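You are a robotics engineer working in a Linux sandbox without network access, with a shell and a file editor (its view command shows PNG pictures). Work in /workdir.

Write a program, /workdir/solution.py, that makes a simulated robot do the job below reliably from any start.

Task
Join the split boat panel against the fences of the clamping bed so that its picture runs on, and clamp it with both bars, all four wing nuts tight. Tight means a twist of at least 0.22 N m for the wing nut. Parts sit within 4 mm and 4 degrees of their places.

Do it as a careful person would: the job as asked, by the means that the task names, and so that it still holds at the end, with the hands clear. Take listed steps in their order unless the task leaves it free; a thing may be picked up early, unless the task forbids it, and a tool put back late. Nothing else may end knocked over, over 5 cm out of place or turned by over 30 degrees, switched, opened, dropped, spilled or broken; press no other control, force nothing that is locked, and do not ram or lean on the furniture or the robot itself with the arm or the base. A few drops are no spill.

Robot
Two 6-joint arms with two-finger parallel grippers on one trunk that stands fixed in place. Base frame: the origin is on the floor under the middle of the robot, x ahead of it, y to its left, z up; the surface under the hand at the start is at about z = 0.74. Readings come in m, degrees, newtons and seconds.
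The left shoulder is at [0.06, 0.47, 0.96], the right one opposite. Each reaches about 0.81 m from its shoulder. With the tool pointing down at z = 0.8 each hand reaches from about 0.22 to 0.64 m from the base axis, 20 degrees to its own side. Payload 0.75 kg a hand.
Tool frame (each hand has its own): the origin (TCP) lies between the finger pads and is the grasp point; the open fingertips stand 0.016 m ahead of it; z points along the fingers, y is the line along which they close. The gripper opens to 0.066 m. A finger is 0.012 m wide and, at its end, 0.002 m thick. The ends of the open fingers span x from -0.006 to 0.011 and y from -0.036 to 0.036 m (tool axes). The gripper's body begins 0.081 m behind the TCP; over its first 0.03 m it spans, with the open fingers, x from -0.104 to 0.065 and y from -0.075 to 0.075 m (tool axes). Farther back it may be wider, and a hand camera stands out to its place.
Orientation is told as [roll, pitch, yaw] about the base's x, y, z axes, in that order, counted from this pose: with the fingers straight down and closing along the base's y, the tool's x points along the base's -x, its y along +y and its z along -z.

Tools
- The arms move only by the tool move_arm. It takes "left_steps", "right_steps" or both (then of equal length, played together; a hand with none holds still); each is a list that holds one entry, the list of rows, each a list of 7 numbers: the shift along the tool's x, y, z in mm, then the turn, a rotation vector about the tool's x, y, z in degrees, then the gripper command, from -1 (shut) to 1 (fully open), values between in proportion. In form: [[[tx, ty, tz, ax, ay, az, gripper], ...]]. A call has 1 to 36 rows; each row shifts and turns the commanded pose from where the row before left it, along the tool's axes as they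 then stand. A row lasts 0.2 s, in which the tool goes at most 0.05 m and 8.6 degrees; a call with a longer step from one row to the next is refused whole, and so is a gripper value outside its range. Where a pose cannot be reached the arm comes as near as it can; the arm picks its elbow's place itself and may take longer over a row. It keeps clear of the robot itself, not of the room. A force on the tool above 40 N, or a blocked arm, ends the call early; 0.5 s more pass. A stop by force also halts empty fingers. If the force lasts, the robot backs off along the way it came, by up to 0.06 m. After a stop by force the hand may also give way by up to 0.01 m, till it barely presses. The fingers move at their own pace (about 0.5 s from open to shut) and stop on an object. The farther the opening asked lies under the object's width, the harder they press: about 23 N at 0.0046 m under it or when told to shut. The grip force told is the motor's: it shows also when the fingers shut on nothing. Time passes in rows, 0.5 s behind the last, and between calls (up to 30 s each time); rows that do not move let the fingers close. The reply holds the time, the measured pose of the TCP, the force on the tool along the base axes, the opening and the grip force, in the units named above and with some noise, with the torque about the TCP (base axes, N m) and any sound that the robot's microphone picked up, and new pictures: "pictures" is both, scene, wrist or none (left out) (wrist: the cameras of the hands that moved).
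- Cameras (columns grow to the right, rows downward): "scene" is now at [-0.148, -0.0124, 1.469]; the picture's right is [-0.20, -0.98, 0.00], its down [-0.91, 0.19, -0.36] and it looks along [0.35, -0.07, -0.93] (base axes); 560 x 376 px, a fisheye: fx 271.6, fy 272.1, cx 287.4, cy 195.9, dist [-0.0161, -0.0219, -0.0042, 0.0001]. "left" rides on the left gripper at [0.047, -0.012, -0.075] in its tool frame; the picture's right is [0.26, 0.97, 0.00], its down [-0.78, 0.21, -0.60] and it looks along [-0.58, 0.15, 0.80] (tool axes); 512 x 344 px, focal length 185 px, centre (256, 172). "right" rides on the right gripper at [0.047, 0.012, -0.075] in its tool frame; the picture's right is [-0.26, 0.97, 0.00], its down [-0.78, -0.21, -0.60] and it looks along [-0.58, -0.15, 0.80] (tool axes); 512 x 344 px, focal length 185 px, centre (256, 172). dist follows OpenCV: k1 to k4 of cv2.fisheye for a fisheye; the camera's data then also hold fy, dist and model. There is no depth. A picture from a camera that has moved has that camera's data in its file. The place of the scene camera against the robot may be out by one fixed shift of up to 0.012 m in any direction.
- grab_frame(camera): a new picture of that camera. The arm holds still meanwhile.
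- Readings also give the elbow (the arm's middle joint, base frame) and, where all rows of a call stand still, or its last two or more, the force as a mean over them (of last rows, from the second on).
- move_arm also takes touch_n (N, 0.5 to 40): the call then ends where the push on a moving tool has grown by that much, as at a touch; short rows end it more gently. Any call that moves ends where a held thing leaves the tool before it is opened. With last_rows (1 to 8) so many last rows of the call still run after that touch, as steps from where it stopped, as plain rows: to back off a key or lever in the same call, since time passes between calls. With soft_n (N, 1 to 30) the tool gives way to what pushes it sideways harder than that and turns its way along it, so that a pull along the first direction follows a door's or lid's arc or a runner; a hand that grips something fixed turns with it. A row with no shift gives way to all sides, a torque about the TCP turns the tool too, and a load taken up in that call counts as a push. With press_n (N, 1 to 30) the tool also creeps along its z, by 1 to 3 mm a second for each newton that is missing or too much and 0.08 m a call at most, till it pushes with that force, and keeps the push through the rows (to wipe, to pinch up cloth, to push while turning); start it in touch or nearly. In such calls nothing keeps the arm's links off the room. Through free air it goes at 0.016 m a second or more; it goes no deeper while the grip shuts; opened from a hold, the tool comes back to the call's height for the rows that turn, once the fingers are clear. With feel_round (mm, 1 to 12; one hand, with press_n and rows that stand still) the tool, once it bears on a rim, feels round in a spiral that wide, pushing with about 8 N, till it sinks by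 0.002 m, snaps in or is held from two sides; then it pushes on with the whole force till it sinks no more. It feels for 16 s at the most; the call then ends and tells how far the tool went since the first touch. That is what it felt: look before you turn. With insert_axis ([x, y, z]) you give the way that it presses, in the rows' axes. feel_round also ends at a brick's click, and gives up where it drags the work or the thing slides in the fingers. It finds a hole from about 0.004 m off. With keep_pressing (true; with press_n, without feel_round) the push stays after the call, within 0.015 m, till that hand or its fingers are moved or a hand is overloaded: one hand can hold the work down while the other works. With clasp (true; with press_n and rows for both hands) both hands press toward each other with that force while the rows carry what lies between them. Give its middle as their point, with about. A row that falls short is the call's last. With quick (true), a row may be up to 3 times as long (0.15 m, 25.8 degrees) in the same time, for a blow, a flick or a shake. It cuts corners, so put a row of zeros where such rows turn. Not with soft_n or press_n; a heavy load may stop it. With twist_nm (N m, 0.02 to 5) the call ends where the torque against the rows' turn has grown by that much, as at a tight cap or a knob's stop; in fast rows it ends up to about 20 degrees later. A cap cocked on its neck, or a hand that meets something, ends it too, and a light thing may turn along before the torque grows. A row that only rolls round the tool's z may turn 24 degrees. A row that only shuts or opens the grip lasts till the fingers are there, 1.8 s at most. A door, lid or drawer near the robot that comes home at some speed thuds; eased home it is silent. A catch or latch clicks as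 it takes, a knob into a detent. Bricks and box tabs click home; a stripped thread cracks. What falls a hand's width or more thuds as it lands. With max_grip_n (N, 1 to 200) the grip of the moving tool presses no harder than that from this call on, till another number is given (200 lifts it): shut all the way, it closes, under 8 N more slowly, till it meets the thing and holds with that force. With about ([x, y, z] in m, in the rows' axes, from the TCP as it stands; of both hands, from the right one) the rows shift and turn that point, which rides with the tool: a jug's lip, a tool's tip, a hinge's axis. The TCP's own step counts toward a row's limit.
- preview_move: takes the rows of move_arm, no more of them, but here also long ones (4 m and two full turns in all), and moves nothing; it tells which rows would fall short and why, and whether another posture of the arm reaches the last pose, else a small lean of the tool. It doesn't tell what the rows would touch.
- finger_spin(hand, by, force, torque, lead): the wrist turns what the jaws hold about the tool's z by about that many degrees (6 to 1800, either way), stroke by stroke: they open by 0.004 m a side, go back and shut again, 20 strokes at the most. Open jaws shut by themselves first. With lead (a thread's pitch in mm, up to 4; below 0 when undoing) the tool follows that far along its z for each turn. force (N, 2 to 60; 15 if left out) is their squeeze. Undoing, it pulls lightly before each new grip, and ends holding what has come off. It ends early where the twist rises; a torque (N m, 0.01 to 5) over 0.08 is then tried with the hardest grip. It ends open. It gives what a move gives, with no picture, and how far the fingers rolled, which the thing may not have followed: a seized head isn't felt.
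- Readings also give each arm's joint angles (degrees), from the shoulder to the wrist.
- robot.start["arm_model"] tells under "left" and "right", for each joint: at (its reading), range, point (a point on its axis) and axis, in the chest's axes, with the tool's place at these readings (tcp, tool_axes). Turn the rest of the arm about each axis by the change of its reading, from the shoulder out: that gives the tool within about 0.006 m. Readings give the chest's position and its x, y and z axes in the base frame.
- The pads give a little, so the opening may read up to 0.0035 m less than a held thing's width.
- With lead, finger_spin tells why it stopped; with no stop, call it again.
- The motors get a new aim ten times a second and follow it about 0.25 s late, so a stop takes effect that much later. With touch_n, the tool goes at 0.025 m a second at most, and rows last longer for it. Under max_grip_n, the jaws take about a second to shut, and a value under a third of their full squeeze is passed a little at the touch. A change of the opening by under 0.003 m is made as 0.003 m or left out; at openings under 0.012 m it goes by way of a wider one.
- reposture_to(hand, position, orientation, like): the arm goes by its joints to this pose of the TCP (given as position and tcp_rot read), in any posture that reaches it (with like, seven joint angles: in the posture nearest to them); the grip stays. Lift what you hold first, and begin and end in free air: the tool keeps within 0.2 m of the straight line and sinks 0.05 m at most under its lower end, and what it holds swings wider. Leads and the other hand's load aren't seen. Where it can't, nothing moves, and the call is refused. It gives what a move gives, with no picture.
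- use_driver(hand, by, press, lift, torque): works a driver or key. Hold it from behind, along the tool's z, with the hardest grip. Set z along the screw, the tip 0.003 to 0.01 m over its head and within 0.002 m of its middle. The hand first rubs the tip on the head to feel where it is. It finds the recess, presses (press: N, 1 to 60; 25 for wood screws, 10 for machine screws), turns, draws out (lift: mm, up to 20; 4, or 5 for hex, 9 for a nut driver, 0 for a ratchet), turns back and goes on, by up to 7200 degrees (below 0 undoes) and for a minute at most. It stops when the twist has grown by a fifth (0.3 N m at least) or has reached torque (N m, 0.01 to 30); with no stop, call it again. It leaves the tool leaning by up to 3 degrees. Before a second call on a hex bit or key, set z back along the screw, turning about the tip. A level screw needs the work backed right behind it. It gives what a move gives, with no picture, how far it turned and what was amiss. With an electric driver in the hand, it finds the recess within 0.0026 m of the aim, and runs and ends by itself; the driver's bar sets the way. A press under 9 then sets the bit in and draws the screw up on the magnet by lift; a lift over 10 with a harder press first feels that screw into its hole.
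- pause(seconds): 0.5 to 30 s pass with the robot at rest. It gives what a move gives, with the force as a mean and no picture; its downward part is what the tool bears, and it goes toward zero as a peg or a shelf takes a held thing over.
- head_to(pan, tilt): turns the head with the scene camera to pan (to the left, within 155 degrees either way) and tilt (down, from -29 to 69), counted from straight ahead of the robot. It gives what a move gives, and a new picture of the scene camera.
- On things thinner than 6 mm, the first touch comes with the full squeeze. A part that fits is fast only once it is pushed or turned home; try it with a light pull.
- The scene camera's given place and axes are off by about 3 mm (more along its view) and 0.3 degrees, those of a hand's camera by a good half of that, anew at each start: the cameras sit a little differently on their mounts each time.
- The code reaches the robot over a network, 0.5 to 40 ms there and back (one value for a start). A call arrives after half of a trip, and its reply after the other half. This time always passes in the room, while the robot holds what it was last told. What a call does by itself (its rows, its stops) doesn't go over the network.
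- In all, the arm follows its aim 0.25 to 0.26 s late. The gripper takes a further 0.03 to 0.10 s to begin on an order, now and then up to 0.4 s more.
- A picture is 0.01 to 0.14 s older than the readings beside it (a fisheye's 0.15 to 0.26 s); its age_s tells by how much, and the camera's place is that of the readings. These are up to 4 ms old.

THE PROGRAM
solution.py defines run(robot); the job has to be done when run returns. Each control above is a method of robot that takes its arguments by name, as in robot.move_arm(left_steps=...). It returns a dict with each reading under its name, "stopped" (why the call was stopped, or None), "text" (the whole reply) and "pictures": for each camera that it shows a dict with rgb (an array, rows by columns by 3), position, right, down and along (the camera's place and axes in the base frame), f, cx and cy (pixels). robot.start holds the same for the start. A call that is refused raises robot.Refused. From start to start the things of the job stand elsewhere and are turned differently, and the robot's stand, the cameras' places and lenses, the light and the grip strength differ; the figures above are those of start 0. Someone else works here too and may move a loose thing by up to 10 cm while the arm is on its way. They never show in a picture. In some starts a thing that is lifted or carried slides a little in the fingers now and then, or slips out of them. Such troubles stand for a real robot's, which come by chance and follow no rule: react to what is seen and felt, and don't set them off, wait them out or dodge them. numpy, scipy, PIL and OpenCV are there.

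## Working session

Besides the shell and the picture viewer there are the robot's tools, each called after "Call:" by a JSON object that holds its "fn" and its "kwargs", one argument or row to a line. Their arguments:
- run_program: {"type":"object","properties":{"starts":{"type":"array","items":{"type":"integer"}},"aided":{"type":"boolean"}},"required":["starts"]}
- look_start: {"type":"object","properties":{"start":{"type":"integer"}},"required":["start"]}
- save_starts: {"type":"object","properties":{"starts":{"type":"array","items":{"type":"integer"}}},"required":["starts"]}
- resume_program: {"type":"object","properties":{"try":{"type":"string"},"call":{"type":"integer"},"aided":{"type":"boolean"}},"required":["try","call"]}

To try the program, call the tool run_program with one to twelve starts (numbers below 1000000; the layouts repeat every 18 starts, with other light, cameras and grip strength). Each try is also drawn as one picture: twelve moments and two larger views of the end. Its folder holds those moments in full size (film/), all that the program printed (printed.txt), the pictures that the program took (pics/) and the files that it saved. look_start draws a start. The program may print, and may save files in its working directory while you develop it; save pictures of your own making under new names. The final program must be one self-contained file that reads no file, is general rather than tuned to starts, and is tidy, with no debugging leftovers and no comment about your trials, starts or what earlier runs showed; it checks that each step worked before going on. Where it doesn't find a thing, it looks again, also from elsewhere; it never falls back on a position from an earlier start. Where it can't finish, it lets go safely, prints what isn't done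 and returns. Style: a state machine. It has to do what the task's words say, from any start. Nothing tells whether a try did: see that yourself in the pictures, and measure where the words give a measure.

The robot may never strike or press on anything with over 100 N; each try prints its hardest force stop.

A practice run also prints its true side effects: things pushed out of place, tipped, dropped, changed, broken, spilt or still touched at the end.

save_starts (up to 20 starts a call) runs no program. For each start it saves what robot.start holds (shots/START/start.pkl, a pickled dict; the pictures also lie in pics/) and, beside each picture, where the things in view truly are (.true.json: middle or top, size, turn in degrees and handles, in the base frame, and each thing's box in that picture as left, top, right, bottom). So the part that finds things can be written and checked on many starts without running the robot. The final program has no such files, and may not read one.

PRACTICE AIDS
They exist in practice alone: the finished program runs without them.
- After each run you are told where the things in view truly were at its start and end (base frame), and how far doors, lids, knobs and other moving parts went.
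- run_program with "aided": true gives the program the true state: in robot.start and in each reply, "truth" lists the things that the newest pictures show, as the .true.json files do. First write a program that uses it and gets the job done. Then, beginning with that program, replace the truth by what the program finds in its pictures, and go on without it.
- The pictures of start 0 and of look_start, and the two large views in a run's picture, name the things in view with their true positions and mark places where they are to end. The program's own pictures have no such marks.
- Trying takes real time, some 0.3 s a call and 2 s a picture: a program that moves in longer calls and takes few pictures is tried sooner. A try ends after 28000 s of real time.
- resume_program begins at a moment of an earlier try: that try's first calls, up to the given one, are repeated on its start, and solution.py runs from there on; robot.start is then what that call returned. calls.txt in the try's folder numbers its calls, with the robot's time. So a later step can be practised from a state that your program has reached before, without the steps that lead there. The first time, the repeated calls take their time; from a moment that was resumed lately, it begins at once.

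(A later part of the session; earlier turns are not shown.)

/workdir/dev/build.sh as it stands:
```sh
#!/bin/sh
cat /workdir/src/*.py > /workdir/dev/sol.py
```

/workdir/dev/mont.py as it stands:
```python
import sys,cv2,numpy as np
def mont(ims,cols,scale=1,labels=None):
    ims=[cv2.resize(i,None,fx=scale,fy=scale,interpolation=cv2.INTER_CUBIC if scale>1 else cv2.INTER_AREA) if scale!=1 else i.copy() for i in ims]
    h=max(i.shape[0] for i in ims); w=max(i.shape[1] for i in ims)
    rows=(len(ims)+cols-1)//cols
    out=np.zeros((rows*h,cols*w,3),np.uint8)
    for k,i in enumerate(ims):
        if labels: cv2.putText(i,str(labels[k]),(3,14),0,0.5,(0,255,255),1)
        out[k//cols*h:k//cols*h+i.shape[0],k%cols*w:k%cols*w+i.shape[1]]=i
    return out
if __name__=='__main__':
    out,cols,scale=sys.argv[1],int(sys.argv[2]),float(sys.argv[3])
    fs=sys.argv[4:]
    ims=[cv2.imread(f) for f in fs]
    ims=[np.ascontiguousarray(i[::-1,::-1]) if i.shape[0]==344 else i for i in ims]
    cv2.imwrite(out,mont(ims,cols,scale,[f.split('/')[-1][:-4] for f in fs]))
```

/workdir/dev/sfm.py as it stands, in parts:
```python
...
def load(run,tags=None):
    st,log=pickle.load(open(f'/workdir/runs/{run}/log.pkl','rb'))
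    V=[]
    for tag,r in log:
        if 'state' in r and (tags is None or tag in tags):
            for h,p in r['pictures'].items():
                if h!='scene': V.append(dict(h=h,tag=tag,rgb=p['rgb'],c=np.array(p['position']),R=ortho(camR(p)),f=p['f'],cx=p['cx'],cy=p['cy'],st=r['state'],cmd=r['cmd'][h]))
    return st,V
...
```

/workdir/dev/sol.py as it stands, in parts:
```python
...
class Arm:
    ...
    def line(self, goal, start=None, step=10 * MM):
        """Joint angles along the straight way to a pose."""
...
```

```bash
cd /workdir; cat src/30_vision.py src/40_arm.py
```

```text
# -------------------------------------------------------------------------------------- vision

class View:
    """A picture with its camera's pose.  `free` marks the pixels that the fingers leave free."""

    def __init__(self, picture):
        self.rgb = np.asarray(picture['rgb'])
        self.pose = frame([picture['right'], picture['down'], picture['along']], picture['position'])
        self.focal = np.array([picture['f'], picture.get('fy', picture['f'])])
        self.centre = np.array([picture['cx'], picture['cy']])
        self.fisheye = picture.get('dist')
        self.free = np.ones(self.rgb.shape[:2], bool)
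        self.blurred = {}

    def pixels(self, local):
        """Where points given in the camera's frame show."""
        flat = local[..., :2] / np.maximum(local[..., 2:], 1e-3)
        if self.fisheye is not None:
            radius = np.linalg.norm(flat, axis=-1, keepdims=True) + 1e-9
            angle = np.arctan(radius)
            flat = flat / radius * angle * np.polyval(np.r_[np.flip(self.fisheye), 1], angle ** 2)
        return flat * self.focal + self.centre

    def project(self, points):
        return self.pixels(carry(inverse(self.pose), points))

    def rays(self, pixels):
        flat = (pixels.reshape(-1, 2) - self.centre) / self.focal
        return unit(np.c_[flat, np.ones(len(flat))]) @ self.pose[:3, :3].T

    def shows(self, pixels):
        height, width = self.free.shape
        column, row = np.moveaxis(np.clip(pixels, -1, width).astype(int), -1, 0)
        inside = (column > 0) & (column < width - 1) & (row > 0) & (row < height - 1)
        return inside & self.free[row * inside, column * inside]

    def sample(self, pixels, blur=0.0):
        """The colours at a table of pixels."""
        if blur not in self.blurred:
            image = self.rgb.astype(np.float32)
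            self.blurred[blur] = cv2.GaussianBlur(image, (0, 0), blur) if blur else image
        where = np.clip(pixels - 0.5, -9, 999).astype(np.float32)
        return cv2.remap(self.blurred[blur], where[..., 0], where[..., 1], cv2.INTER_LINEAR)


def tone(colours):
    """Brightness and two hues of colours, on a scale on which light and colour cast only add."""
    logs = np.log(colours + 14.0)
    return logs @ np.array([[1 / 3, 1.2, 0.5], [1 / 3, -1.2, 0.5], [1 / 3, 0, -1]], logs.dtype)


@dataclass
class Edges:
    """Points on a model's edges, and the lines in one picture on which they were seen."""
    points: np.ndarray
    pixels: np.ndarray
    normals: np.ndarray
    quality: np.ndarray

    def misfit(self, view, relative):
        """Each point's distance in pixels from its line, and how that changes with the model's pose."""
        local = carry(relative, self.points)
        error = np.sum((view.pixels(local) - self.pixels) * self.normals, 1)
        pull = np.c_[self.normals, -np.sum(self.normals * local[:, :2], 1) / local[:, 2]]
        pull = pull * (view.focal[0] / local[:, 2:]) @ relative[:3, :3]
        return error, np.c_[pull, np.cross(self.points, pull)]


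def find_edges(view, model, pose, others, scale, reach=6):
    """Look for a model's edges within reach * scale pixels of where they should show.

    The colours across each edge are worked out from the models and slid along the picture's.
    """
    origin = view.pose[:3, 3]
    points = carry(pose, model.points)
    sight = points - origin
    facing = np.einsum('nkj,nj->nk', model.faces, unit(sight) @ pose[:3, :3]) < 0
    pixels = view.project(points)
    along = view.project(points + model.tangents @ pose[:3, :3].T * model.steps[:, None]) - pixels
    wanted = facing.any(1) & ~(model.smooth & facing.all(1)) & (sight @ view.pose[:3, 2] > 0.02)
    wanted &= view.shows(pixels) & (model.ranks < np.linalg.norm(along, axis=1) / (2.5 * scale))
    placed = [(model, pose), *others]
    kept = np.flatnonzero(wanted)
    kept = kept[cast(placed, origin, unit(sight[kept]))[0] > np.linalg.norm(sight[kept], axis=1) - 1.5 * MM]
    along = unit(along[kept])
    normals = along[:, ::-1] * (-1, 1)

    def across(count):
        steps = (np.arange(count) - (count - 1) / 2) * 0.5 * scale
        return pixels[kept, None] + steps[:, None] * normals[:, None]

    clear = view.shows(across(14)[:, [0, -1]]).all(1)
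    kept, along, normals = kept[clear], along[clear], normals[clear]
    if not len(kept):
        return Edges(np.zeros((0, 3)), np.zeros((0, 2)), np.zeros((0, 2)), np.zeros(0))
    drawn = cast(placed, origin, view.rays(across(20)))[1].reshape(len(kept), 20, 3)
    drawn = np.diff(tone(cv2.GaussianBlur(drawn, (7, 1), 1.5)), axis=1)[:, 2:-2]
    line = across(16 + 4 * reach)
    blur = 0.55 * scale
    seen = sum(view.sample(line + k * scale * along[:, None], blur) for k in (-1, 0, 1)) / 3
    seen = np.lib.stride_tricks.sliding_window_view(np.diff(tone(seen), axis=1), 15, axis=1)
    window = np.hanning(19)[2:-2]
    strength = np.einsum('nkc,nkc,k->n', drawn, drawn, window)
    match = np.einsum('nkc,nsck,k->ns', drawn, seen, window)
    match /= np.sqrt((strength[:, None] + 1e-3) * (np.einsum('nsck,nsck,k->ns', seen, seen, window) + 1e-3))
    slides = np.arange(-2 * reach, 2 * reach + 1)
    best = np.clip((match - 0.15 * (slides / (2 * reach)) ** 2).argmax(1), 1, 4 * reach - 1)
    before, peak, after = (match[np.arange(len(kept)), best + k] for k in (-1, 0, 1))
    slide = slides[best] + np.clip(0.5 * (before - after) / np.minimum(before - 2 * peak + after, -1e-6), -1, 1)
    plain = strength > 2e-3
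    return Edges(model.points[kept][plain], (pixels[kept] + normals * (0.5 * scale * slide)[:, None])[plain],
                 normals[plain], np.clip((peak[plain] - 0.45) / 0.35, 0, 1))


@dataclass
class Fit:
    """A fitted pose, the share and number of edge points that bear it out, and its information."""
    pose: np.ndarray
    share: float
    count: float
    information: np.ndarray


def fit_pose(views, model, guess, spread, others=(), scales=(2, 1, 1)):
    """Fit a model's pose to pictures.  `spread` is the guess's doubt along the model's six axes."""
    pose, prior = guess, np.diag(1 / np.square(spread))
    for number, scale in enumerate(scales):
        reach = 6 if number < len(scales) - 1 else 3
        found = [(view, find_edges(view, model, pose, others, scale, reach)) for view in views]
        quality = np.concatenate([edges.quality for _, edges in found])
        for tolerance in np.array([4, 3, 2, 1.5, 1, 0.7, 0.7]) * scale:
            parts = [edges.misfit(view, inverse(view.pose) @ pose) for view, edges in found]
            error, slope = (np.concatenate(part) for part in zip(*parts))
            weight = quality / (1 + (error / tolerance) ** 2) ** 2
            information = slope.T @ (slope * weight[:, None]) / (1.5 * scale) ** 2
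            pull = slope.T @ (error * weight) / (1.5 * scale) ** 2 + prior @ to_six(inverse(guess) @ pose)
            pose = pose @ to_pose(-np.linalg.solve(information + prior, pull))
    count = np.sum(quality * (np.abs(error) < 1.2 * scales[-1]))
    return Fit(pose, count / max(len(error), 1), count, information)


# ---------------------------------------------------------------------------------------- arms

DOWN = turn(1, np.pi)
SLACK = np.array([0.12, 1.05, 0.3, 0.1, 0.12, 0.08]) * DEG     # half of each joint's dead band
OFFSET_DOUBT = np.array([1.2, 0.7, 0.7, 2.5, 2.5, 3.0]) * DEG
MOUNT_DOUBT = np.r_[[2 * MM] * 3, [0.15 * DEG] * 3]
FULL_OPENING = 0.066


class Trouble(Exception):
    """A step did not go as planned."""


def aim(point, azimuth, lean, roll=0.0):
    """The tool at a point, its fingers leaning from straight down toward an azimuth."""
    return level(*point, azimuth) @ turn(1, np.pi - lean) @ turn(2, roll)


class Linkage:
    """The kinematics of one arm, taken from the robot's own description."""

    def __init__(self, start, side):
        model = start['arm_model'][side]
        points, axes, at = np.array(model['point']), np.array(model['axis']), np.array(model['at']) * DEG
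        used = [0, 1, 3, 4, 5, 6]
        self.low, self.high = np.array(model['range'])[used].T * DEG
        self.low[2] = 22 * DEG
        self.sense = np.sign(axes[0, 2])
        self.shoulder = points[1] + start['chest position']
        upper = points[3] - points[1]
        self.upper, self.fore = np.linalg.norm(upper), np.linalg.norm(points[5] - points[3])
        self.hand = np.linalg.norm(model['tcp'] - points[5])
        self.crank = np.arctan2(upper @ np.cross(axes[1], Z), upper[2]) - at[1]

    def forward(self, q):
        s = self.sense
        elbow = level(*self.shoulder, s * q[0]) @ turn(1, q[1] + self.crank) @ shift(z=self.upper)
        wrist = elbow @ turn(1, q[2] - self.crank) @ shift(z=self.fore) @ turn(2, s * q[3]) @ turn(1, q[4])
        return wrist @ turn(2, s * q[5]) @ shift(z=self.hand)

    def backward(self, pose):
        """The joint angles of a pose, elbow up, whatever their ranges; None out of reach."""
        wrist = pose[:3, 3] - pose[:3, 2] * self.hand - self.shoulder
        cosine = (wrist @ wrist - self.upper ** 2 - self.fore ** 2) / (2 * self.upper * self.fore)
        if abs(cosine) > 1:
            return None
        bend, azimuth = np.arccos(cosine), heading(wrist)
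        slope = np.arctan2(np.hypot(*wrist[:2]), wrist[2]) \
            - np.arctan2(self.fore * np.sin(bend), self.upper + self.fore * cosine)
        rest = (turn(1, -slope - bend) @ turn(2, -azimuth) @ pose)[:3, :3]
        return np.array([self.sense * azimuth, slope - self.crank, bend + self.crank,
                         self.sense * heading(rest[:, 2]), np.arccos(np.clip(rest[2, 2], -1, 1)),
                         self.sense * np.arctan2(rest[2, 1], -rest[2, 0])])


class Arm:
    """One arm.  Poses are true ones: the readings mended by the calibration."""

    def __init__(self, robot, side):
        self.robot, self.side = robot, side
        self.linkage = Linkage(robot.start, side)
        self.offsets, self.mount = np.zeros(6), np.zeros(6)
        self.take(robot.start)
        self.camera = inverse(self.read) @ View(robot.start['pictures'][side]).pose
        self.opening = FULL_OPENING
        self.restart()

    def take(self, reply):
        side = self.side
        self.read = shift(*reply[side + '_position'])
        self.read[:3, :3] = Rotation.from_euler('xyz', reply[side + '_tcp_rot'], degrees=True).as_matrix()
        self.read = self.read @ DOWN
        self.q = np.array(reply[side + '_joint angles'])[[0, 1, 3, 4, 5, 6]] * DEG
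        self.width, self.squeeze = reply[side + '_width'], reply[side + '_finger_force']
        self.force, self.moment = (np.array(reply[side + name]) for name in ('_contact_force', '_moment'))
        exact = self.linkage.backward(self.read)
        if exact is not None and np.abs(exact - self.q).max() < 1 * DEG:
            self.q = exact

    def restart(self):
        """The command begins anew from where the arm is."""
        self.command, self.slack, self.bias = self.q.copy(), np.zeros(6), np.zeros(6)

    def mend(self, q, offsets):
        return self.linkage.forward(q + offsets) @ inverse(self.linkage.forward(q))

    @property
    def pose(self):
        return self.mend(self.q, self.offsets) @ self.read

    def joints(self, pose, margin=3 * DEG):
        """The joint readings at which the tool has that pose; None if there are none to spare."""
        q = self.linkage.backward(pose)
        if q is None:
            return None
        q = q - self.offsets
        q[5] = wrap(q[5])
        inside = (q > self.linkage.low + margin).all() and (q < self.linkage.high - margin).all()
        return q if inside and q[4] > 12 * DEG else None

    def tool(self, q):
        return self.linkage.forward(q + self.offsets)

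    def eye(self, pose):
        """The hand camera's pose when the tool has that one."""
        return pose @ self.camera @ to_pose(self.mount)

    def line(self, goal, start=None, step=10 * MM):
        """Joint angles along the straight way to a pose."""
        start = self.pose if start is None else start
        distance, angle = apart(start, goal)
        count = int(max(distance / step, angle / (5 * DEG))) + 1
        way = []
        for part in np.arange(1, count + 1) / count:
            pose = blend(start, goal, part)
            pose[:3, 3] = start[:3, 3] + (goal[:3, 3] - start[:3, 3]) * part
            way.append(self.joints(pose, margin=0.0))
        if any(q is None for q in way) or np.abs(np.diff(way, axis=0)).max(initial=0) > 45 * DEG:
            raise Trouble(f'the {self.side} arm cannot go that way')
        return way

    def pace(self, way, speed, spin):
        """Spread a way of joint angles over rows."""
        way = [self.q, *way]
        fine = [self.q]
        for a, b in zip(way, way[1:]):
            count = int(np.abs(b - a).max() / (2 * DEG)) + 1
            fine += [a + (b - a) * part for part in np.arange(1, count + 1) / count]
        poses = [self.linkage.forward(q) for q in fine]
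        rows = np.cumsum([0] + [np.max(np.divide(apart(a, b), (speed, spin))) + 1e-9
                                for a, b in zip(poses, poses[1:])])
        times = np.linspace(0, rows[-1], int(rows[-1]) + 2)[1:]
        return np.transpose([np.interp(times, rows, column) for column in np.transpose(fine)])

    def play(self, way, speed=35 * MM, spin=7 * DEG, rest=0, touching=False, **options):
        """Follow a way of joint angles, taking up each joint's dead band where it turns round."""
        began, expected, commands = self.q, self.q.copy(), [self.command]
        for q in self.pace(way, speed, spin):
            moves = np.abs(q - expected) > 0.04 * DEG
            expected = np.where(moves, q, expected)
            self.slack = np.where(moves, np.sign(q - commands[-1] + self.bias + self.slack) * SLACK, self.slack)
            commands.append(expected + self.bias + self.slack)
        reply = self.send(commands + commands[-1:] * rest, **options)
        if not touching and not reply['stopped']:
            lead = self.command - self.q
            moved = np.abs(self.q - began) > 1 * DEG
            self.bias = np.where(moved, lead - self.slack, np.clip(self.bias, lead - SLACK, lead + SLACK))
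            self.slack = lead - self.bias
        return reply

    def send(self, commands, **options):
        """Play commanded joint angles as rows."""
        grip = float(np.clip(2 * self.opening / FULL_OPENING - 1, -1, 1))
        rows, poses = [], [self.linkage.forward(q) for q in commands]
        for a, b in zip(poses, poses[1:]):
            step = to_six(inverse(a) @ b)
            turning = np.linalg.norm(step[3:]) / (8.5 * DEG)
            if np.linalg.norm(step[:5]) < 1e-6:
                step[:5], turning = 0, abs(step[5]) / (23.5 * DEG)
            count = int(max(np.linalg.norm(step[:3]) / 0.049, turning)) + 1
            for k in range(count):
                part = to_pose(np.r_[0, 0, 0, step[3:] * k / count])[:3, :3].T @ step[:3]
                rows.append([*(part / count / MM).tolist(), *(step[3:] / count / DEG).tolist(), grip])
        for first in range(0, len(rows), 36):
            reply = self.robot.move_arm(**{self.side + '_steps': [rows[first:first + 36]]}, **options)
            self.take(reply)
            if reply['stopped']:
                self.restart()
                return reply
        self.command = commands[-1]
        return reply

    def slide(self, goal, speed=20 * MM, **options):
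        return self.play(self.line(goal), speed, **options)

    def settle(self, goal, within=0.6 * MM, tries=5):
        """Creep up to a pose until the readings agree with it."""
        for _ in range(tries):
            distance, angle = apart(self.pose, goal)
            if distance < within and angle < 0.8 * DEG:
                return
            self.slide(goal, 8 * MM, rest=1)

    def grip(self, opening, rest=4, **options):
        self.opening = opening
        return self.send([self.command] * (1 + rest), **options)

    def look(self):
        view = View(self.robot.grab_frame(camera=self.side)['pictures'][self.side])
        view.read, view.q, view.arm, view.width = view.pose, self.q, self, self.width
        view.pose = self.mend(self.q, self.offsets) @ view.read @ to_pose(self.mount)
        return view
```

```bash
cd /workdir; cat solution.py; cat dev/rec.py dev/dbg.py dev/geo2.py; cat layouts.txt | head -60
```

```text
import sys; sys.path.insert(0,'/workdir/dev')
from dbg import *
from rec import *
def run(robot):
  with recorded(robot) as robot:
    L,R=Arm(robot,'left'),Arm(robot,'right'); keep=robot.extra
    # offsets known from the bundle adjustment of start 0
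    R.offsets=np.array([0.72,0,0.07,0.45,-2.71,0.49])*DEG; L.offsets=np.array([-1.97,0.12,0.08,2.08,2.17,3.72])*DEG
    def go(a,T,tag=None):
        q=a.joints(T)
        if q is None: print('unreachable',tag); return False
        a.play([q],rest=2); e0=to_six(inverse(T)@a.pose); n=robot.n
        a.settle(T); print(a.side,tag,(a.pose[:3,3]-T[:3,3])/MM,'first',e0[:3]/MM,'n',robot.n-n,'bias',a.bias/DEG)
        return True
    def shot(a,tag):
        v=a.look(); v.arm=a.side; keep.setdefault(tag,[]).append((v,L.pose,R.pose,L.width,R.width,L.q,R.q))
    def camat(a,target,az,el,d,px=(256,110),rolls=range(0,360,15),zmin=0.8):
        best=None
        c=np.array(target)+d*np.array([np.cos(az*DEG)*np.cos(el*DEG),np.sin(az*DEG)*np.cos(el*DEG),np.sin(el*DEG)])
        for r in rolls:
            T=level(*c,az*DEG+np.pi)@turn(1,np.pi/2+el*DEG)@turn(2,r*DEG)@turn(0,np.arctan((px[1]-172)/185))@inverse(a.camera)
            pts=carry(T,[[0,.036,.016],[0,-.036,.016],[-.104,.03,-.09],[-.104,-.03,-.09],[.065,0,-.08],[0,.08,-.08],[0,-.08,-.08],[0,0,-.2]])
            if a.joints(T,5*DEG) is None or pts[:,2].min()<zmin: continue
            s=T[2,2]
            if best is None or s<best[0]: best=(s,T)
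    go(L,aim([.3,.5,1.05],0,0))
    # nuts
    for az,el,d in [(180,89,.11),(0,89,.10),(180,60,.11),(135,60,.11),(90,60,.11),(45,60,.11),(0,60,.11),(-45,60,.11),(-90,60,.11),(-135,60,.11),(-90,35,.12),(180,35,.12),(-135,35,.12),(-45,35,.12),(0,35,.12)]:
        T=camat(R,[.421,-.339,.761],az,el,d,zmin=0.785)
        if T is None: print('none',az,el); continue
        R.slide(shift(z=0.05)@R.pose); R.play([R.joints(shift(z=0.05)@T,0)]); go(R,T,(az,el)); shot(R,'nut')
    R.slide(shift(z=0.08)@R.pose)
    # stud close-ups
    for az,el,d in [(180,89,.10),(-135,50,.1),(-90,45,.1),(180,45,.1),(-45,50,.1)]:
        T=camat(R,[.419,-.054,.815],az,el,d,zmin=0.835)
        if T is None: print('none',az,el); continue
        if go(R,T,(az,el)): shot(R,'stud')
    # own fingers
    go(R,aim([.45,-.02,.9],0.6,0.3,np.pi+.6))
    for w in (0.066,0.045,0.03,0.015,0.0):
        R.grip(w,5); shot(R,'own')
    R.grip(0.03,5)
    # the right gripper seen from the left camera
    tgt=np.array([.36,-.0,.93])
    T=camat(L,tgt+[0,0,.06],110,25,.24,zmin=0.87); go(L,T,'watch')
    for roll in (0,45,90,135,180,-45,-90):
        if go(R,aim(tgt,55*DEG,10*DEG,roll*DEG*0.9),roll): shot(L,'other')
"dev-only: records everything that passes between the program and the robot"
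import pickle, cv2, numpy as np, sys, contextlib, traceback, time
class Rec:
    def __init__(s,robot):
        s._r=robot; s.start=robot.start; s.Refused=robot.Refused; s.log=[]; s.tag=''; s.n=0
    def __getattr__(s,name):
        f=getattr(s._r,name)
        def g(**kw):
            r=f(**kw); s.n+=1; s.log.append((s.tag,name,kw,r))
            if 'time_s' in r: s.t=r['time_s']
            return r
        return g
@contextlib.contextmanager
def recorded(robot):
    r=Rec(robot); r.extra={}; old=sys.stdout; sys.stdout=open('out.txt','w',buffering=1); t=time.time()
    try: yield r
    except Exception: traceback.print_exc(file=sys.stdout)
    finally:
        print('real',round(time.time()-t),'cpu',round(time.process_time()))
        sys.stdout=old; pickle.dump((r.start,r.log,r.extra),open('log.pkl','wb'))
def things(rep,name):
    t=rep['truth']; t=t['things'] if isinstance(t,dict) else t
    return [x for x in t if x['name']==name]
from sol import *
import sol, pickle, sys, glob, time
from mont import mont
np.set_printoptions(suppress=True,linewidth=200,precision=2)
def draw(view,placed,s=2,others=(),scale=1,box=None):
    im=cv2.resize(view.rgb[...,::-1],None,fx=s,fy=s,interpolation=cv2.INTER_CUBIC)
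    for k,(m,p) in enumerate(placed):
        e=find_edges(view,m,p,[*placed[:k],*placed[k+1:],*others],scale,3); uv=view.project(carry(p,e.points))
        good=(e.quality>0.3)&(np.linalg.norm(uv-e.pixels,axis=1)<1.2*scale)
        for a,g in zip(uv,good): cv2.circle(im,tuple((a*s*8-4).astype(int)),7,(0,255,0) if g else (255,0,255),-1,cv2.LINE_AA,3)
    if box is not None:
        c,r=box; x0=int(max(0,c[0]-r)*s); y0=int(max(0,c[1]-r)*s); im=im[y0:y0+int(2*r*s),x0:x0+int(2*r*s)]
    return im
def render(view,placed):
    h,w=view.free.shape; px=np.stack(np.meshgrid(np.arange(w)+.5,np.arange(h)+.5),-1)
    d,c,k=cast(placed,view.pose[:3,3],view.rays(px)); return d.reshape(h,w),c.reshape(h,w,3),k.reshape(h,w)
def sfm_views(run):
    import t4
    V,_=t4.views(run); out=[]
    for v in V:
        w=View(dict(rgb=v['rgb'],right=v['R'][:,0],down=v['R'][:,1],along=v['R'][:,2],position=v['c'],f=v['f'],cx=v['cx'],cy=v['cy']))
        w.free=~v['mask']; w.read=w.pose.copy(); w.true=frame(v['RR'].T,v['C']); w.side=v['h']; w.st=v['st']; out.append(w)
    return out
from dbg import *
from scipy.spatial import cKDTree
def refine(V,build,x0,freecam=False,others=(),scales=(2,1,1,1,1),prior=1.0):
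    "build(dict)->(model,pose)"
    names=list(x0); x=np.array([x0[k] for k in names],float); mk=lambda x:build(dict(zip(names,x)))
    for sc in scales:
        m,p=mk(x); tree=cKDTree(m.points); P=carry(p,m.points); D=[]
        for d in np.eye(len(x)):
            for h in (1e-3,-1e-3,1e-5):
                m2,p2=mk(x+d*h)
                if len(m2.points)==len(P): break
            D.append((carry(p2,m2.points)-P)/h if len(m2.points)==len(P) else P*0)
        D=np.array(D); Hs=np.eye(len(x))*prior; g=np.zeros(len(x)); back=[]; n=0;tot=0
        for v in V:
            e=find_edges(v,m,p,others,sc,3)
            if len(e.points)<8: continue
            i=tree.query(e.points)[1]; err,J=e.misfit(v,inverse(v.pose)@p)
            Jx=np.einsum('nj,knj->nk',J[:,:3]@p[:3,:3].T,D[:,i]); w=e.quality/(1+(err/sc)**2)**2; n+=w.sum(); tot+=len(w)
            A=Jx.T@(Jx*w[:,None]); b=Jx.T@(w*err)
            if freecam:
                C=np.linalg.inv(J.T@(J*w[:,None])+np.eye(6)*1e3); B=Jx.T@(J*w[:,None]); c=J.T@(w*err); A=A-B@C@B.T; b=b-B@C@c; back.append((v,C,B,c))
            Hs+=A; g+=b
        dx=-np.linalg.solve(Hs,g); x+=dx
        for v,C,B,c in back: v.pose=p@inverse(to_pose(-C@(c+B.T@dx)))@inverse(p)@v.pose
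    print('share %.2f n %d'%(n/tot,tot),{k:round(float(a),2) for k,a in zip(names,x)})
    return dict(zip(names,x))
def bench(a):
    t=a['t']
    s=[Solid(box(-110,110,-135,135),0,t,BED_WOOD,BED_SIDE),Solid(box(a['l0'],a['f0'],a['li'],a['lo']),t,a['fh'],DARK_WOOD,DARK_SIDE),Solid(box(a['f0'],a['f1'],a['fr'],a['lo']),t,a['fh'],DARK_WOOD,DARK_SIDE)]
    s+=[Solid(ring(x*a['sx']+a['ox'],y*a['sy']+a['oy'],a['sr'],12),t,a['st'],STEEL,STEEL,smooth=True) for x in(-1,1) for y in(-1,1)]
    s+=[Solid(box(a['b0'],a['b1'],a['b2'],a['b3']),-12,a['bz'],BOARD_GREY,(55,48,40))]
    for x,y in itertools.product((-1,1),repeat=2):
        s+=[Solid(box(110.5*x,a['kx']*x,a['ly']*y,a['ky']*y),0,a['kz'],BLOCK_WOOD,BLOCK_SIDE),Solid(box(a['lx']*x,110.5*x,135.5*y,a['ky']*y),0,a['kz'],BLOCK_WOOD,BLOCK_SIDE)]
    return Model(s,spacing=2),np.eye(4)
if __name__=='__main__':
  for run,bed in (('004_start0',level(.4737,.0616,.7513,DEG)),('004_start4',level(.4272,-.046,.7535,0.08*DEG))):
    V=sfm_views(run)
    for v in V: v.pose=inverse(bed)@v.true; v.pose=inverse(fit_pose([v],BENCH,np.eye(4),[.002]*3+[.01]*3,scales=(2,1)).pose)@v.pose
    a=refine(V,bench,dict(t=20,l0=-100,f0=96.5,f1=108.5,li=85.5,lo=97.5,fh=27,fr=-104,sx=55,sy=115,ox=0,oy=0,sr=3.6,st=69,b0=-180,b1=120,b2=-400,b3=400,bz=0,kx=120.5,ky=145.5,lx=85,ly=110,kz=7),True,scales=(2,2,1,1,1,1,1))
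    pickle.dump(V,open(run+'.bedviews','wb'))
--- 0 [0.3541, 0.3037, 1.0502] [0.3522, -0.0302, 0.9662] [-11.8, 68.8]
   blue work t-shirt [0.482, 0.602, 0.784]
   clamp leaflet  [0.736, 0.15, 0.873] -91.0 0 [0.74, 1.005] 
   clamp work boa [0.443, 0.055, 0.749] -90.0 0 [0.74, 0.759] 
   clamping bar   [0.318, -0.105, 0.762] -90.0 0 [0.752, 0.772] 
   clamping bar   [0.318, 0.215, 0.762] -90.0 0 [0.752, 0.772] 
   clamping bed   [0.473, 0.055, 0.786] -90.0 0 [0.752, 0.821] 
   red sail piece [0.478, 0.266, 0.762] -90.0 0 [0.752, 0.772] 
   sprig piece    [0.478, 0.352, 0.762] -90.0 0 [0.752, 0.772] 
   sun piece      [0.474, -0.245, 0.762] 92.0 0 [0.752, 0.772] 
   white sail pie [0.478, -0.15, 0.762] -90.0 0 [0.752, 0.772] 
   wing nut       [0.421, -0.339, 0.761] 8.0 90 [0.752, 0.77] 
   wing nut       [0.425, 0.469, 0.749] -86.0 90 [0.734, 0.765] 
   wing nut       [0.493, -0.329, 0.761] -166.0 90 [0.752, 0.77] 
   wing nut       [0.594, 0.426, 0.761] 48.0 90 [0.752, 0.77] 
--- 1 [0.3712, 0.2483, 1.0064] [0.2794, -0.0786, 1.0651] [-22.7, 68.8]
   blue work t-shirt [0.482, 0.552, 0.784]
   clamp work boa [0.443, 0.005, 0.749] -90.0 0 [0.74, 0.759] 
   clamping bar   [0.31, -0.134, 0.762] 83.0 0 [0.752, 0.772] 
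   clamping bar   [0.318, 0.165, 0.762] -90.0 0 [0.752, 0.772] 
   clamping bed   [0.473, 0.005, 0.786] -90.0 0 [0.752, 0.821] 
   red sail piece [0.491, 0.189, 0.762] -88.0 0 [0.752, 0.772] 
   sprig piece    [0.478, 0.302, 0.762] -90.0 0 [0.752, 0.772] 
   sun piece      [0.478, -0.283, 0.762] -90.0 0 [0.752, 0.772] 
   white sail pie [0.478, -0.2, 0.762] -90.0 0 [0.752, 0.772] 
   wing nut       [0.336, -0.33, 0.761] -153.0 90 [0.752, 0.77] 
   wing nut       [0.457, 0.386, 0.761] 77.0 90 [0.752, 0.77] 
   wing nut       [0.543, 0.39, 0.761] -70.0 90 [0.752, 0.77] 
--- 2 [0.3773, 0.2716, 1.0096] [0.3501, -0.0506, 0.9974] [21.6, 58.8]
   blue work t-shirt [0.482, 0.603, 0.784]
   clamp leaflet  [0.737, 0.006, 0.873] -90.0 0 [0.74, 1.005] 
   clamp work boa [0.443, 0.055, 0.749] -90.0 0 [0.74, 0.759] 
   clamping bar   [0.301, 0.331, 0.762] 98.0 0 [0.752, 0.772] 
   clamping bar   [0.318, -0.105, 0.762] -90.0 0 [0.752, 0.772] 
   clamping bed   [0.473, 0.055, 0.786] -90.0 0 [0.752, 0.821] 
   red sail piece [0.478, 0.266, 0.762] -90.0 0 [0.752, 0.772] 
   sprig piece    [0.478, 0.352, 0.762] -90.0 0 [0.752, 0.772] 
   sun piece      [0.573, -0.347, 0.762] -172.0 0 [0.752, 0.772] 
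   white sail pie [0.478, -0.15, 0.762] -90.0 0 [0.752, 0.772] 
   wing nut       [0.397, 0.462, 0.752] 1.0 73 [0.74, 0.764] 
   wing nut       [0.413, -0.31, 0.764] -90.0 0 [0.752, 0.776] 
   wing nut       [0.473, -0.318, 0.761] 123.0 90 [0.752, 0.77] 
--- 3 [0.3217, 0.1483, 1.018] [0.329, -0.1309, 1.0312] [9.8, 39.2]
   clamp work boa [0.493, -0.045, 0.749] -90.0 0 [0.74, 0.759] 
   clamping bar   [0.314, 0.164, 0.753] -89.0 90 [0.74, 0.766] 
   clamping bar   [0.368, -0.205, 0.762] -90.0 0 [0.752, 0.772] 
   clamping bed   [0.523, -0.045, 0.786] -90.0 0 [0.752, 0.821] 
   red sail piece [0.518, 0.179, 0.762] -84.0 0 [0.752, 0.772] 
   sprig piece    [0.528, 0.252, 0.762] -90.0 0 [0.752, 0.772] 
   sun piece      [0.528, -0.334, 0.762] -90.0 0 [0.752, 0.772] 
   white sail pie [0.528, -0.25, 0.762] -90.0 0 [0.752, 0.772] 
   wing nut       [0.391, -0.437, 0.761] 23.0 90 [0.752, 0.77] 
   wing nut       [0.455, 0.339, 0.761] -100.0 90 [0.752, 0.77] 
   wing nut       [0.527, 0.318, 0.761] 57.0 90 [0.752, 0.77] 
   wing nut       [0.583, -0.398, 0.761] -63.0 90 [0.752, 0.77] 
--- 4 [0.322, 0.1487, 1.0473] [0.3806, -0.1736, 0.9958] [11.3, 42.4]
   clamp leaflet  [0.686, 0.038, 0.873] -83.0 0 [0.74, 1.005] 
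   clamp work boa [0.393, -0.045, 0.749] -90.0 0 [0.74, 0.759] 
   clamping bar   [0.238, 0.171, 0.761] 108.0 12 [0.74, 0.782] 
   clamping bar   [0.268, -0.205, 0.762] -90.0 0 [0.752, 0.772] 
```

View /workdir/start0/pics/000_scene.png

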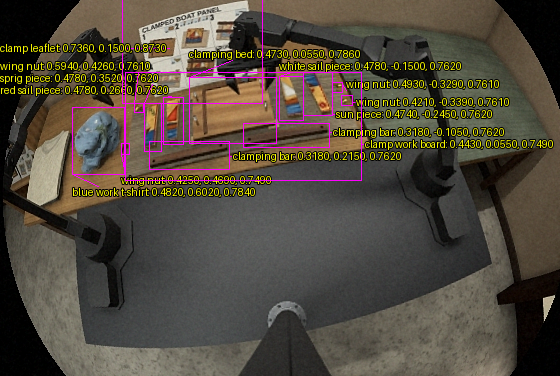

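```bash
cd /workdir; cat runs/006_start0/out.txt; ls runs/006_start0 runs/006_start0/pics; python3 dev/mont.py v/a.png 3 1 runs/006_start0/pics/*.png; cat dev/mont.py
```

```text
left None [1.13 0.69 0.57] first [ 0.08  0.19 -1.44] n 5 bias [ 0.48  0.05 -0.35 -0.46 -0.01  0.27]
none 180 89
none 0 89
none 180 60
none 135 60
none 90 60
none 45 60
none 0 60
none -45 60
none -90 60
none -135 60
none -90 35
none 180 35
none -135 35
none -45 35
none 0 35
none 180 89
none -135 50
none -90 45
none 180 45
none -45 50
right None [ 0.47 -0.39  0.52] first [-0.8  -0.26  0.94] n 5 bias [-0.04 -0.22 -0.28 -0.24  0.13  0.19]
left watch [-0.31  0.21 -0.68] first [ 2.18 -2.11  3.78] n 5 bias [-0.25 -0.42 -0.12  0.95  0.11 -0.7 ]
right 0 [-0.32 -0.28 -0.02] first [ 0.19 -1.22  2.02] n 2 bias [ 0.08 -0.63 -0.14 -0.2  -0.08  0.46]
right 45 [0.07 0.12 0.72] first [-0.66 -0.18 -1.1 ] n 5 bias [ 0.07 -0.1  -0.29  0.01  0.05 -0.13]
right 90 [0.56 0.83 3.52] first [-0.15 -0.18  1.11] n 5 bias [ 0.05 -0.31 -0.02 -0.04 -0.02 -0.04]
right 135 [0.07 0.42 0.32] first [-0.17  0.57 -0.25] n 1 bias [ 0.05 -0.31  0.07 -0.04 -0.02  0.08]
right 180 [ 0.18 -0.47 -0.21] first [-2.24 -0.97  1.67] n 4 bias [ 0.05 -0.31 -0.37  0.08  0.07 -0.06]
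right -45 [-0.43  0.02 -0.3 ] first [-2.11 -1.36 -2.7 ] n 3 bias [ 0.03 -0.25 -0.5  -0.08  0.15  0.23]
right -90 [-0.43 -0.28 -0.51] first [ 0.15 -0.97 -1.07] n 5 bias [ 0.03 -0.23 -0.16 -0.    0.16  0.31]
real 97 cpu 1
runs/006_start0:
calls.txt
film
film.png
log.pkl
out.txt
pics
printed.txt
solution.py

runs/006_start0/pics:
000_left.json
000_left.png
000_right.json
000_right.png
000_scene.json
000_scene.png
018_right.json
018_right.png
020_right.json
020_right.png
022_right.json
022_right.png
025_right.json
025_right.png
027_right.json
027_right.png
040_left.json
040_left.png
048_left.json
048_left.png
056_left.json
056_left.png
060_left.json
060_left.png
067_left.json
067_left.png
073_left.json
073_left.png
081_left.json
081_left.png
import sys,cv2,numpy as np
def mont(ims,cols,scale=1,labels=None):
    ims=[cv2.resize(i,None,fx=scale,fy=scale,interpolation=cv2.INTER_CUBIC if scale>1 else cv2.INTER_AREA) if scale!=1 else i.copy() for i in ims]
    h=max(i.shape[0] for i in ims); w=max(i.shape[1] for i in ims)
    rows=(len(ims)+cols-1)//cols
    out=np.zeros((rows*h,cols*w,3),np.uint8)
    for k,i in enumerate(ims):
        if labels: cv2.putText(i,str(labels[k]),(3,14),0,0.5,(0,255,255),1)
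        out[k//cols*h:k//cols*h+i.shape[0],k%cols*w:k%cols*w+i.shape[1]]=i
    return out
if __name__=='__main__':
    out,cols,scale=sys.argv[1],int(sys.argv[2]),float(sys.argv[3])
    fs=sys.argv[4:]
    ims=[cv2.imread(f) for f in fs]
    ims=[np.ascontiguousarray(i[::-1,::-1]) if i.shape[0]==344 else i for i in ims]
    cv2.imwrite(out,mont(ims,cols,scale,[f.split('/')[-1][:-4] for f in fs]))
```

```bash
cd /workdir; python3 dev/mont.py v/a.png 3 1 runs/006_start0/pics/0{18,20,22,25,27,40,48,56,60,67,73,81}_*.png
```

```text
(no output)
```

View /workdir/v/a.png

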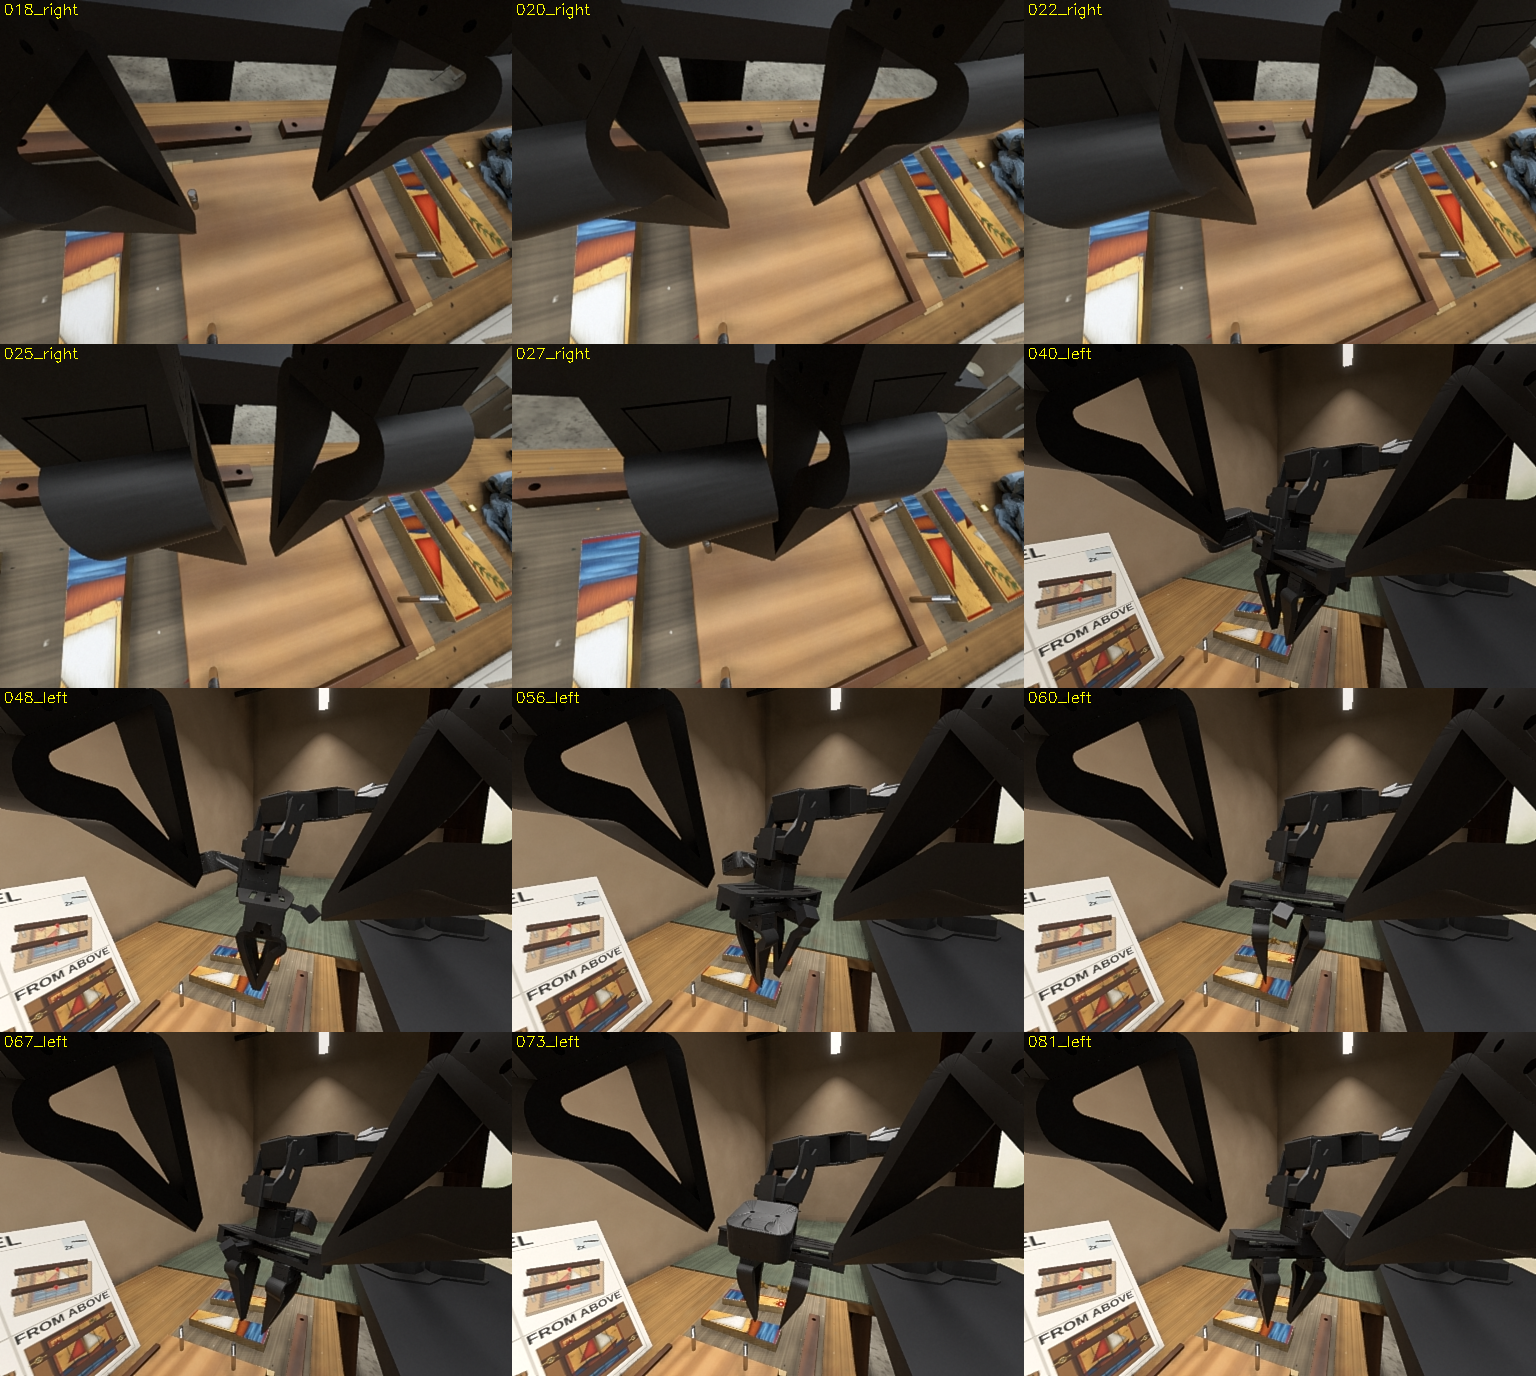

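```bash
cd /workdir; cat > dev/f1.py <<'E'
from dbg import *
start,log,keep=pickle.load(open('/workdir/runs/006_start0/log.pkl','rb'))
ims=[]
for k in (0,2,3,4):
    v=keep['own'][k][0]; print(keep['own'][k][4])
    im=((v.rgb/255.)**0.45*255).astype(np.uint8)[...,::-1]
    im=cv2.resize(im,None,fx=1.9,fy=1.9,interpolation=cv2.INTER_CUBIC)
    for x in range(0,512,50): cv2.line(im,(int(x*1.9),0),(int(x*1.9),999),(0,255,0),1); cv2.putText(im,str(x),(int(x*1.9)+2,12),0,.45,(0,0,255))
    for y in range(0,344,50): cv2.line(im,(0,int(y*1.9)),(999,int(y*1.9)),(0,255,0),1); cv2.putText(im,str(y),(2,int(y*1.9)-2),0,.45,(0,0,255))
    ims.append(im)
cv2.imwrite('/workdir/v/a.png',mont(ims,2))
E
sh dev/build.sh; cd dev; python3 f1.py
```

```text
0.0659
0.03
0.015
0.0
```

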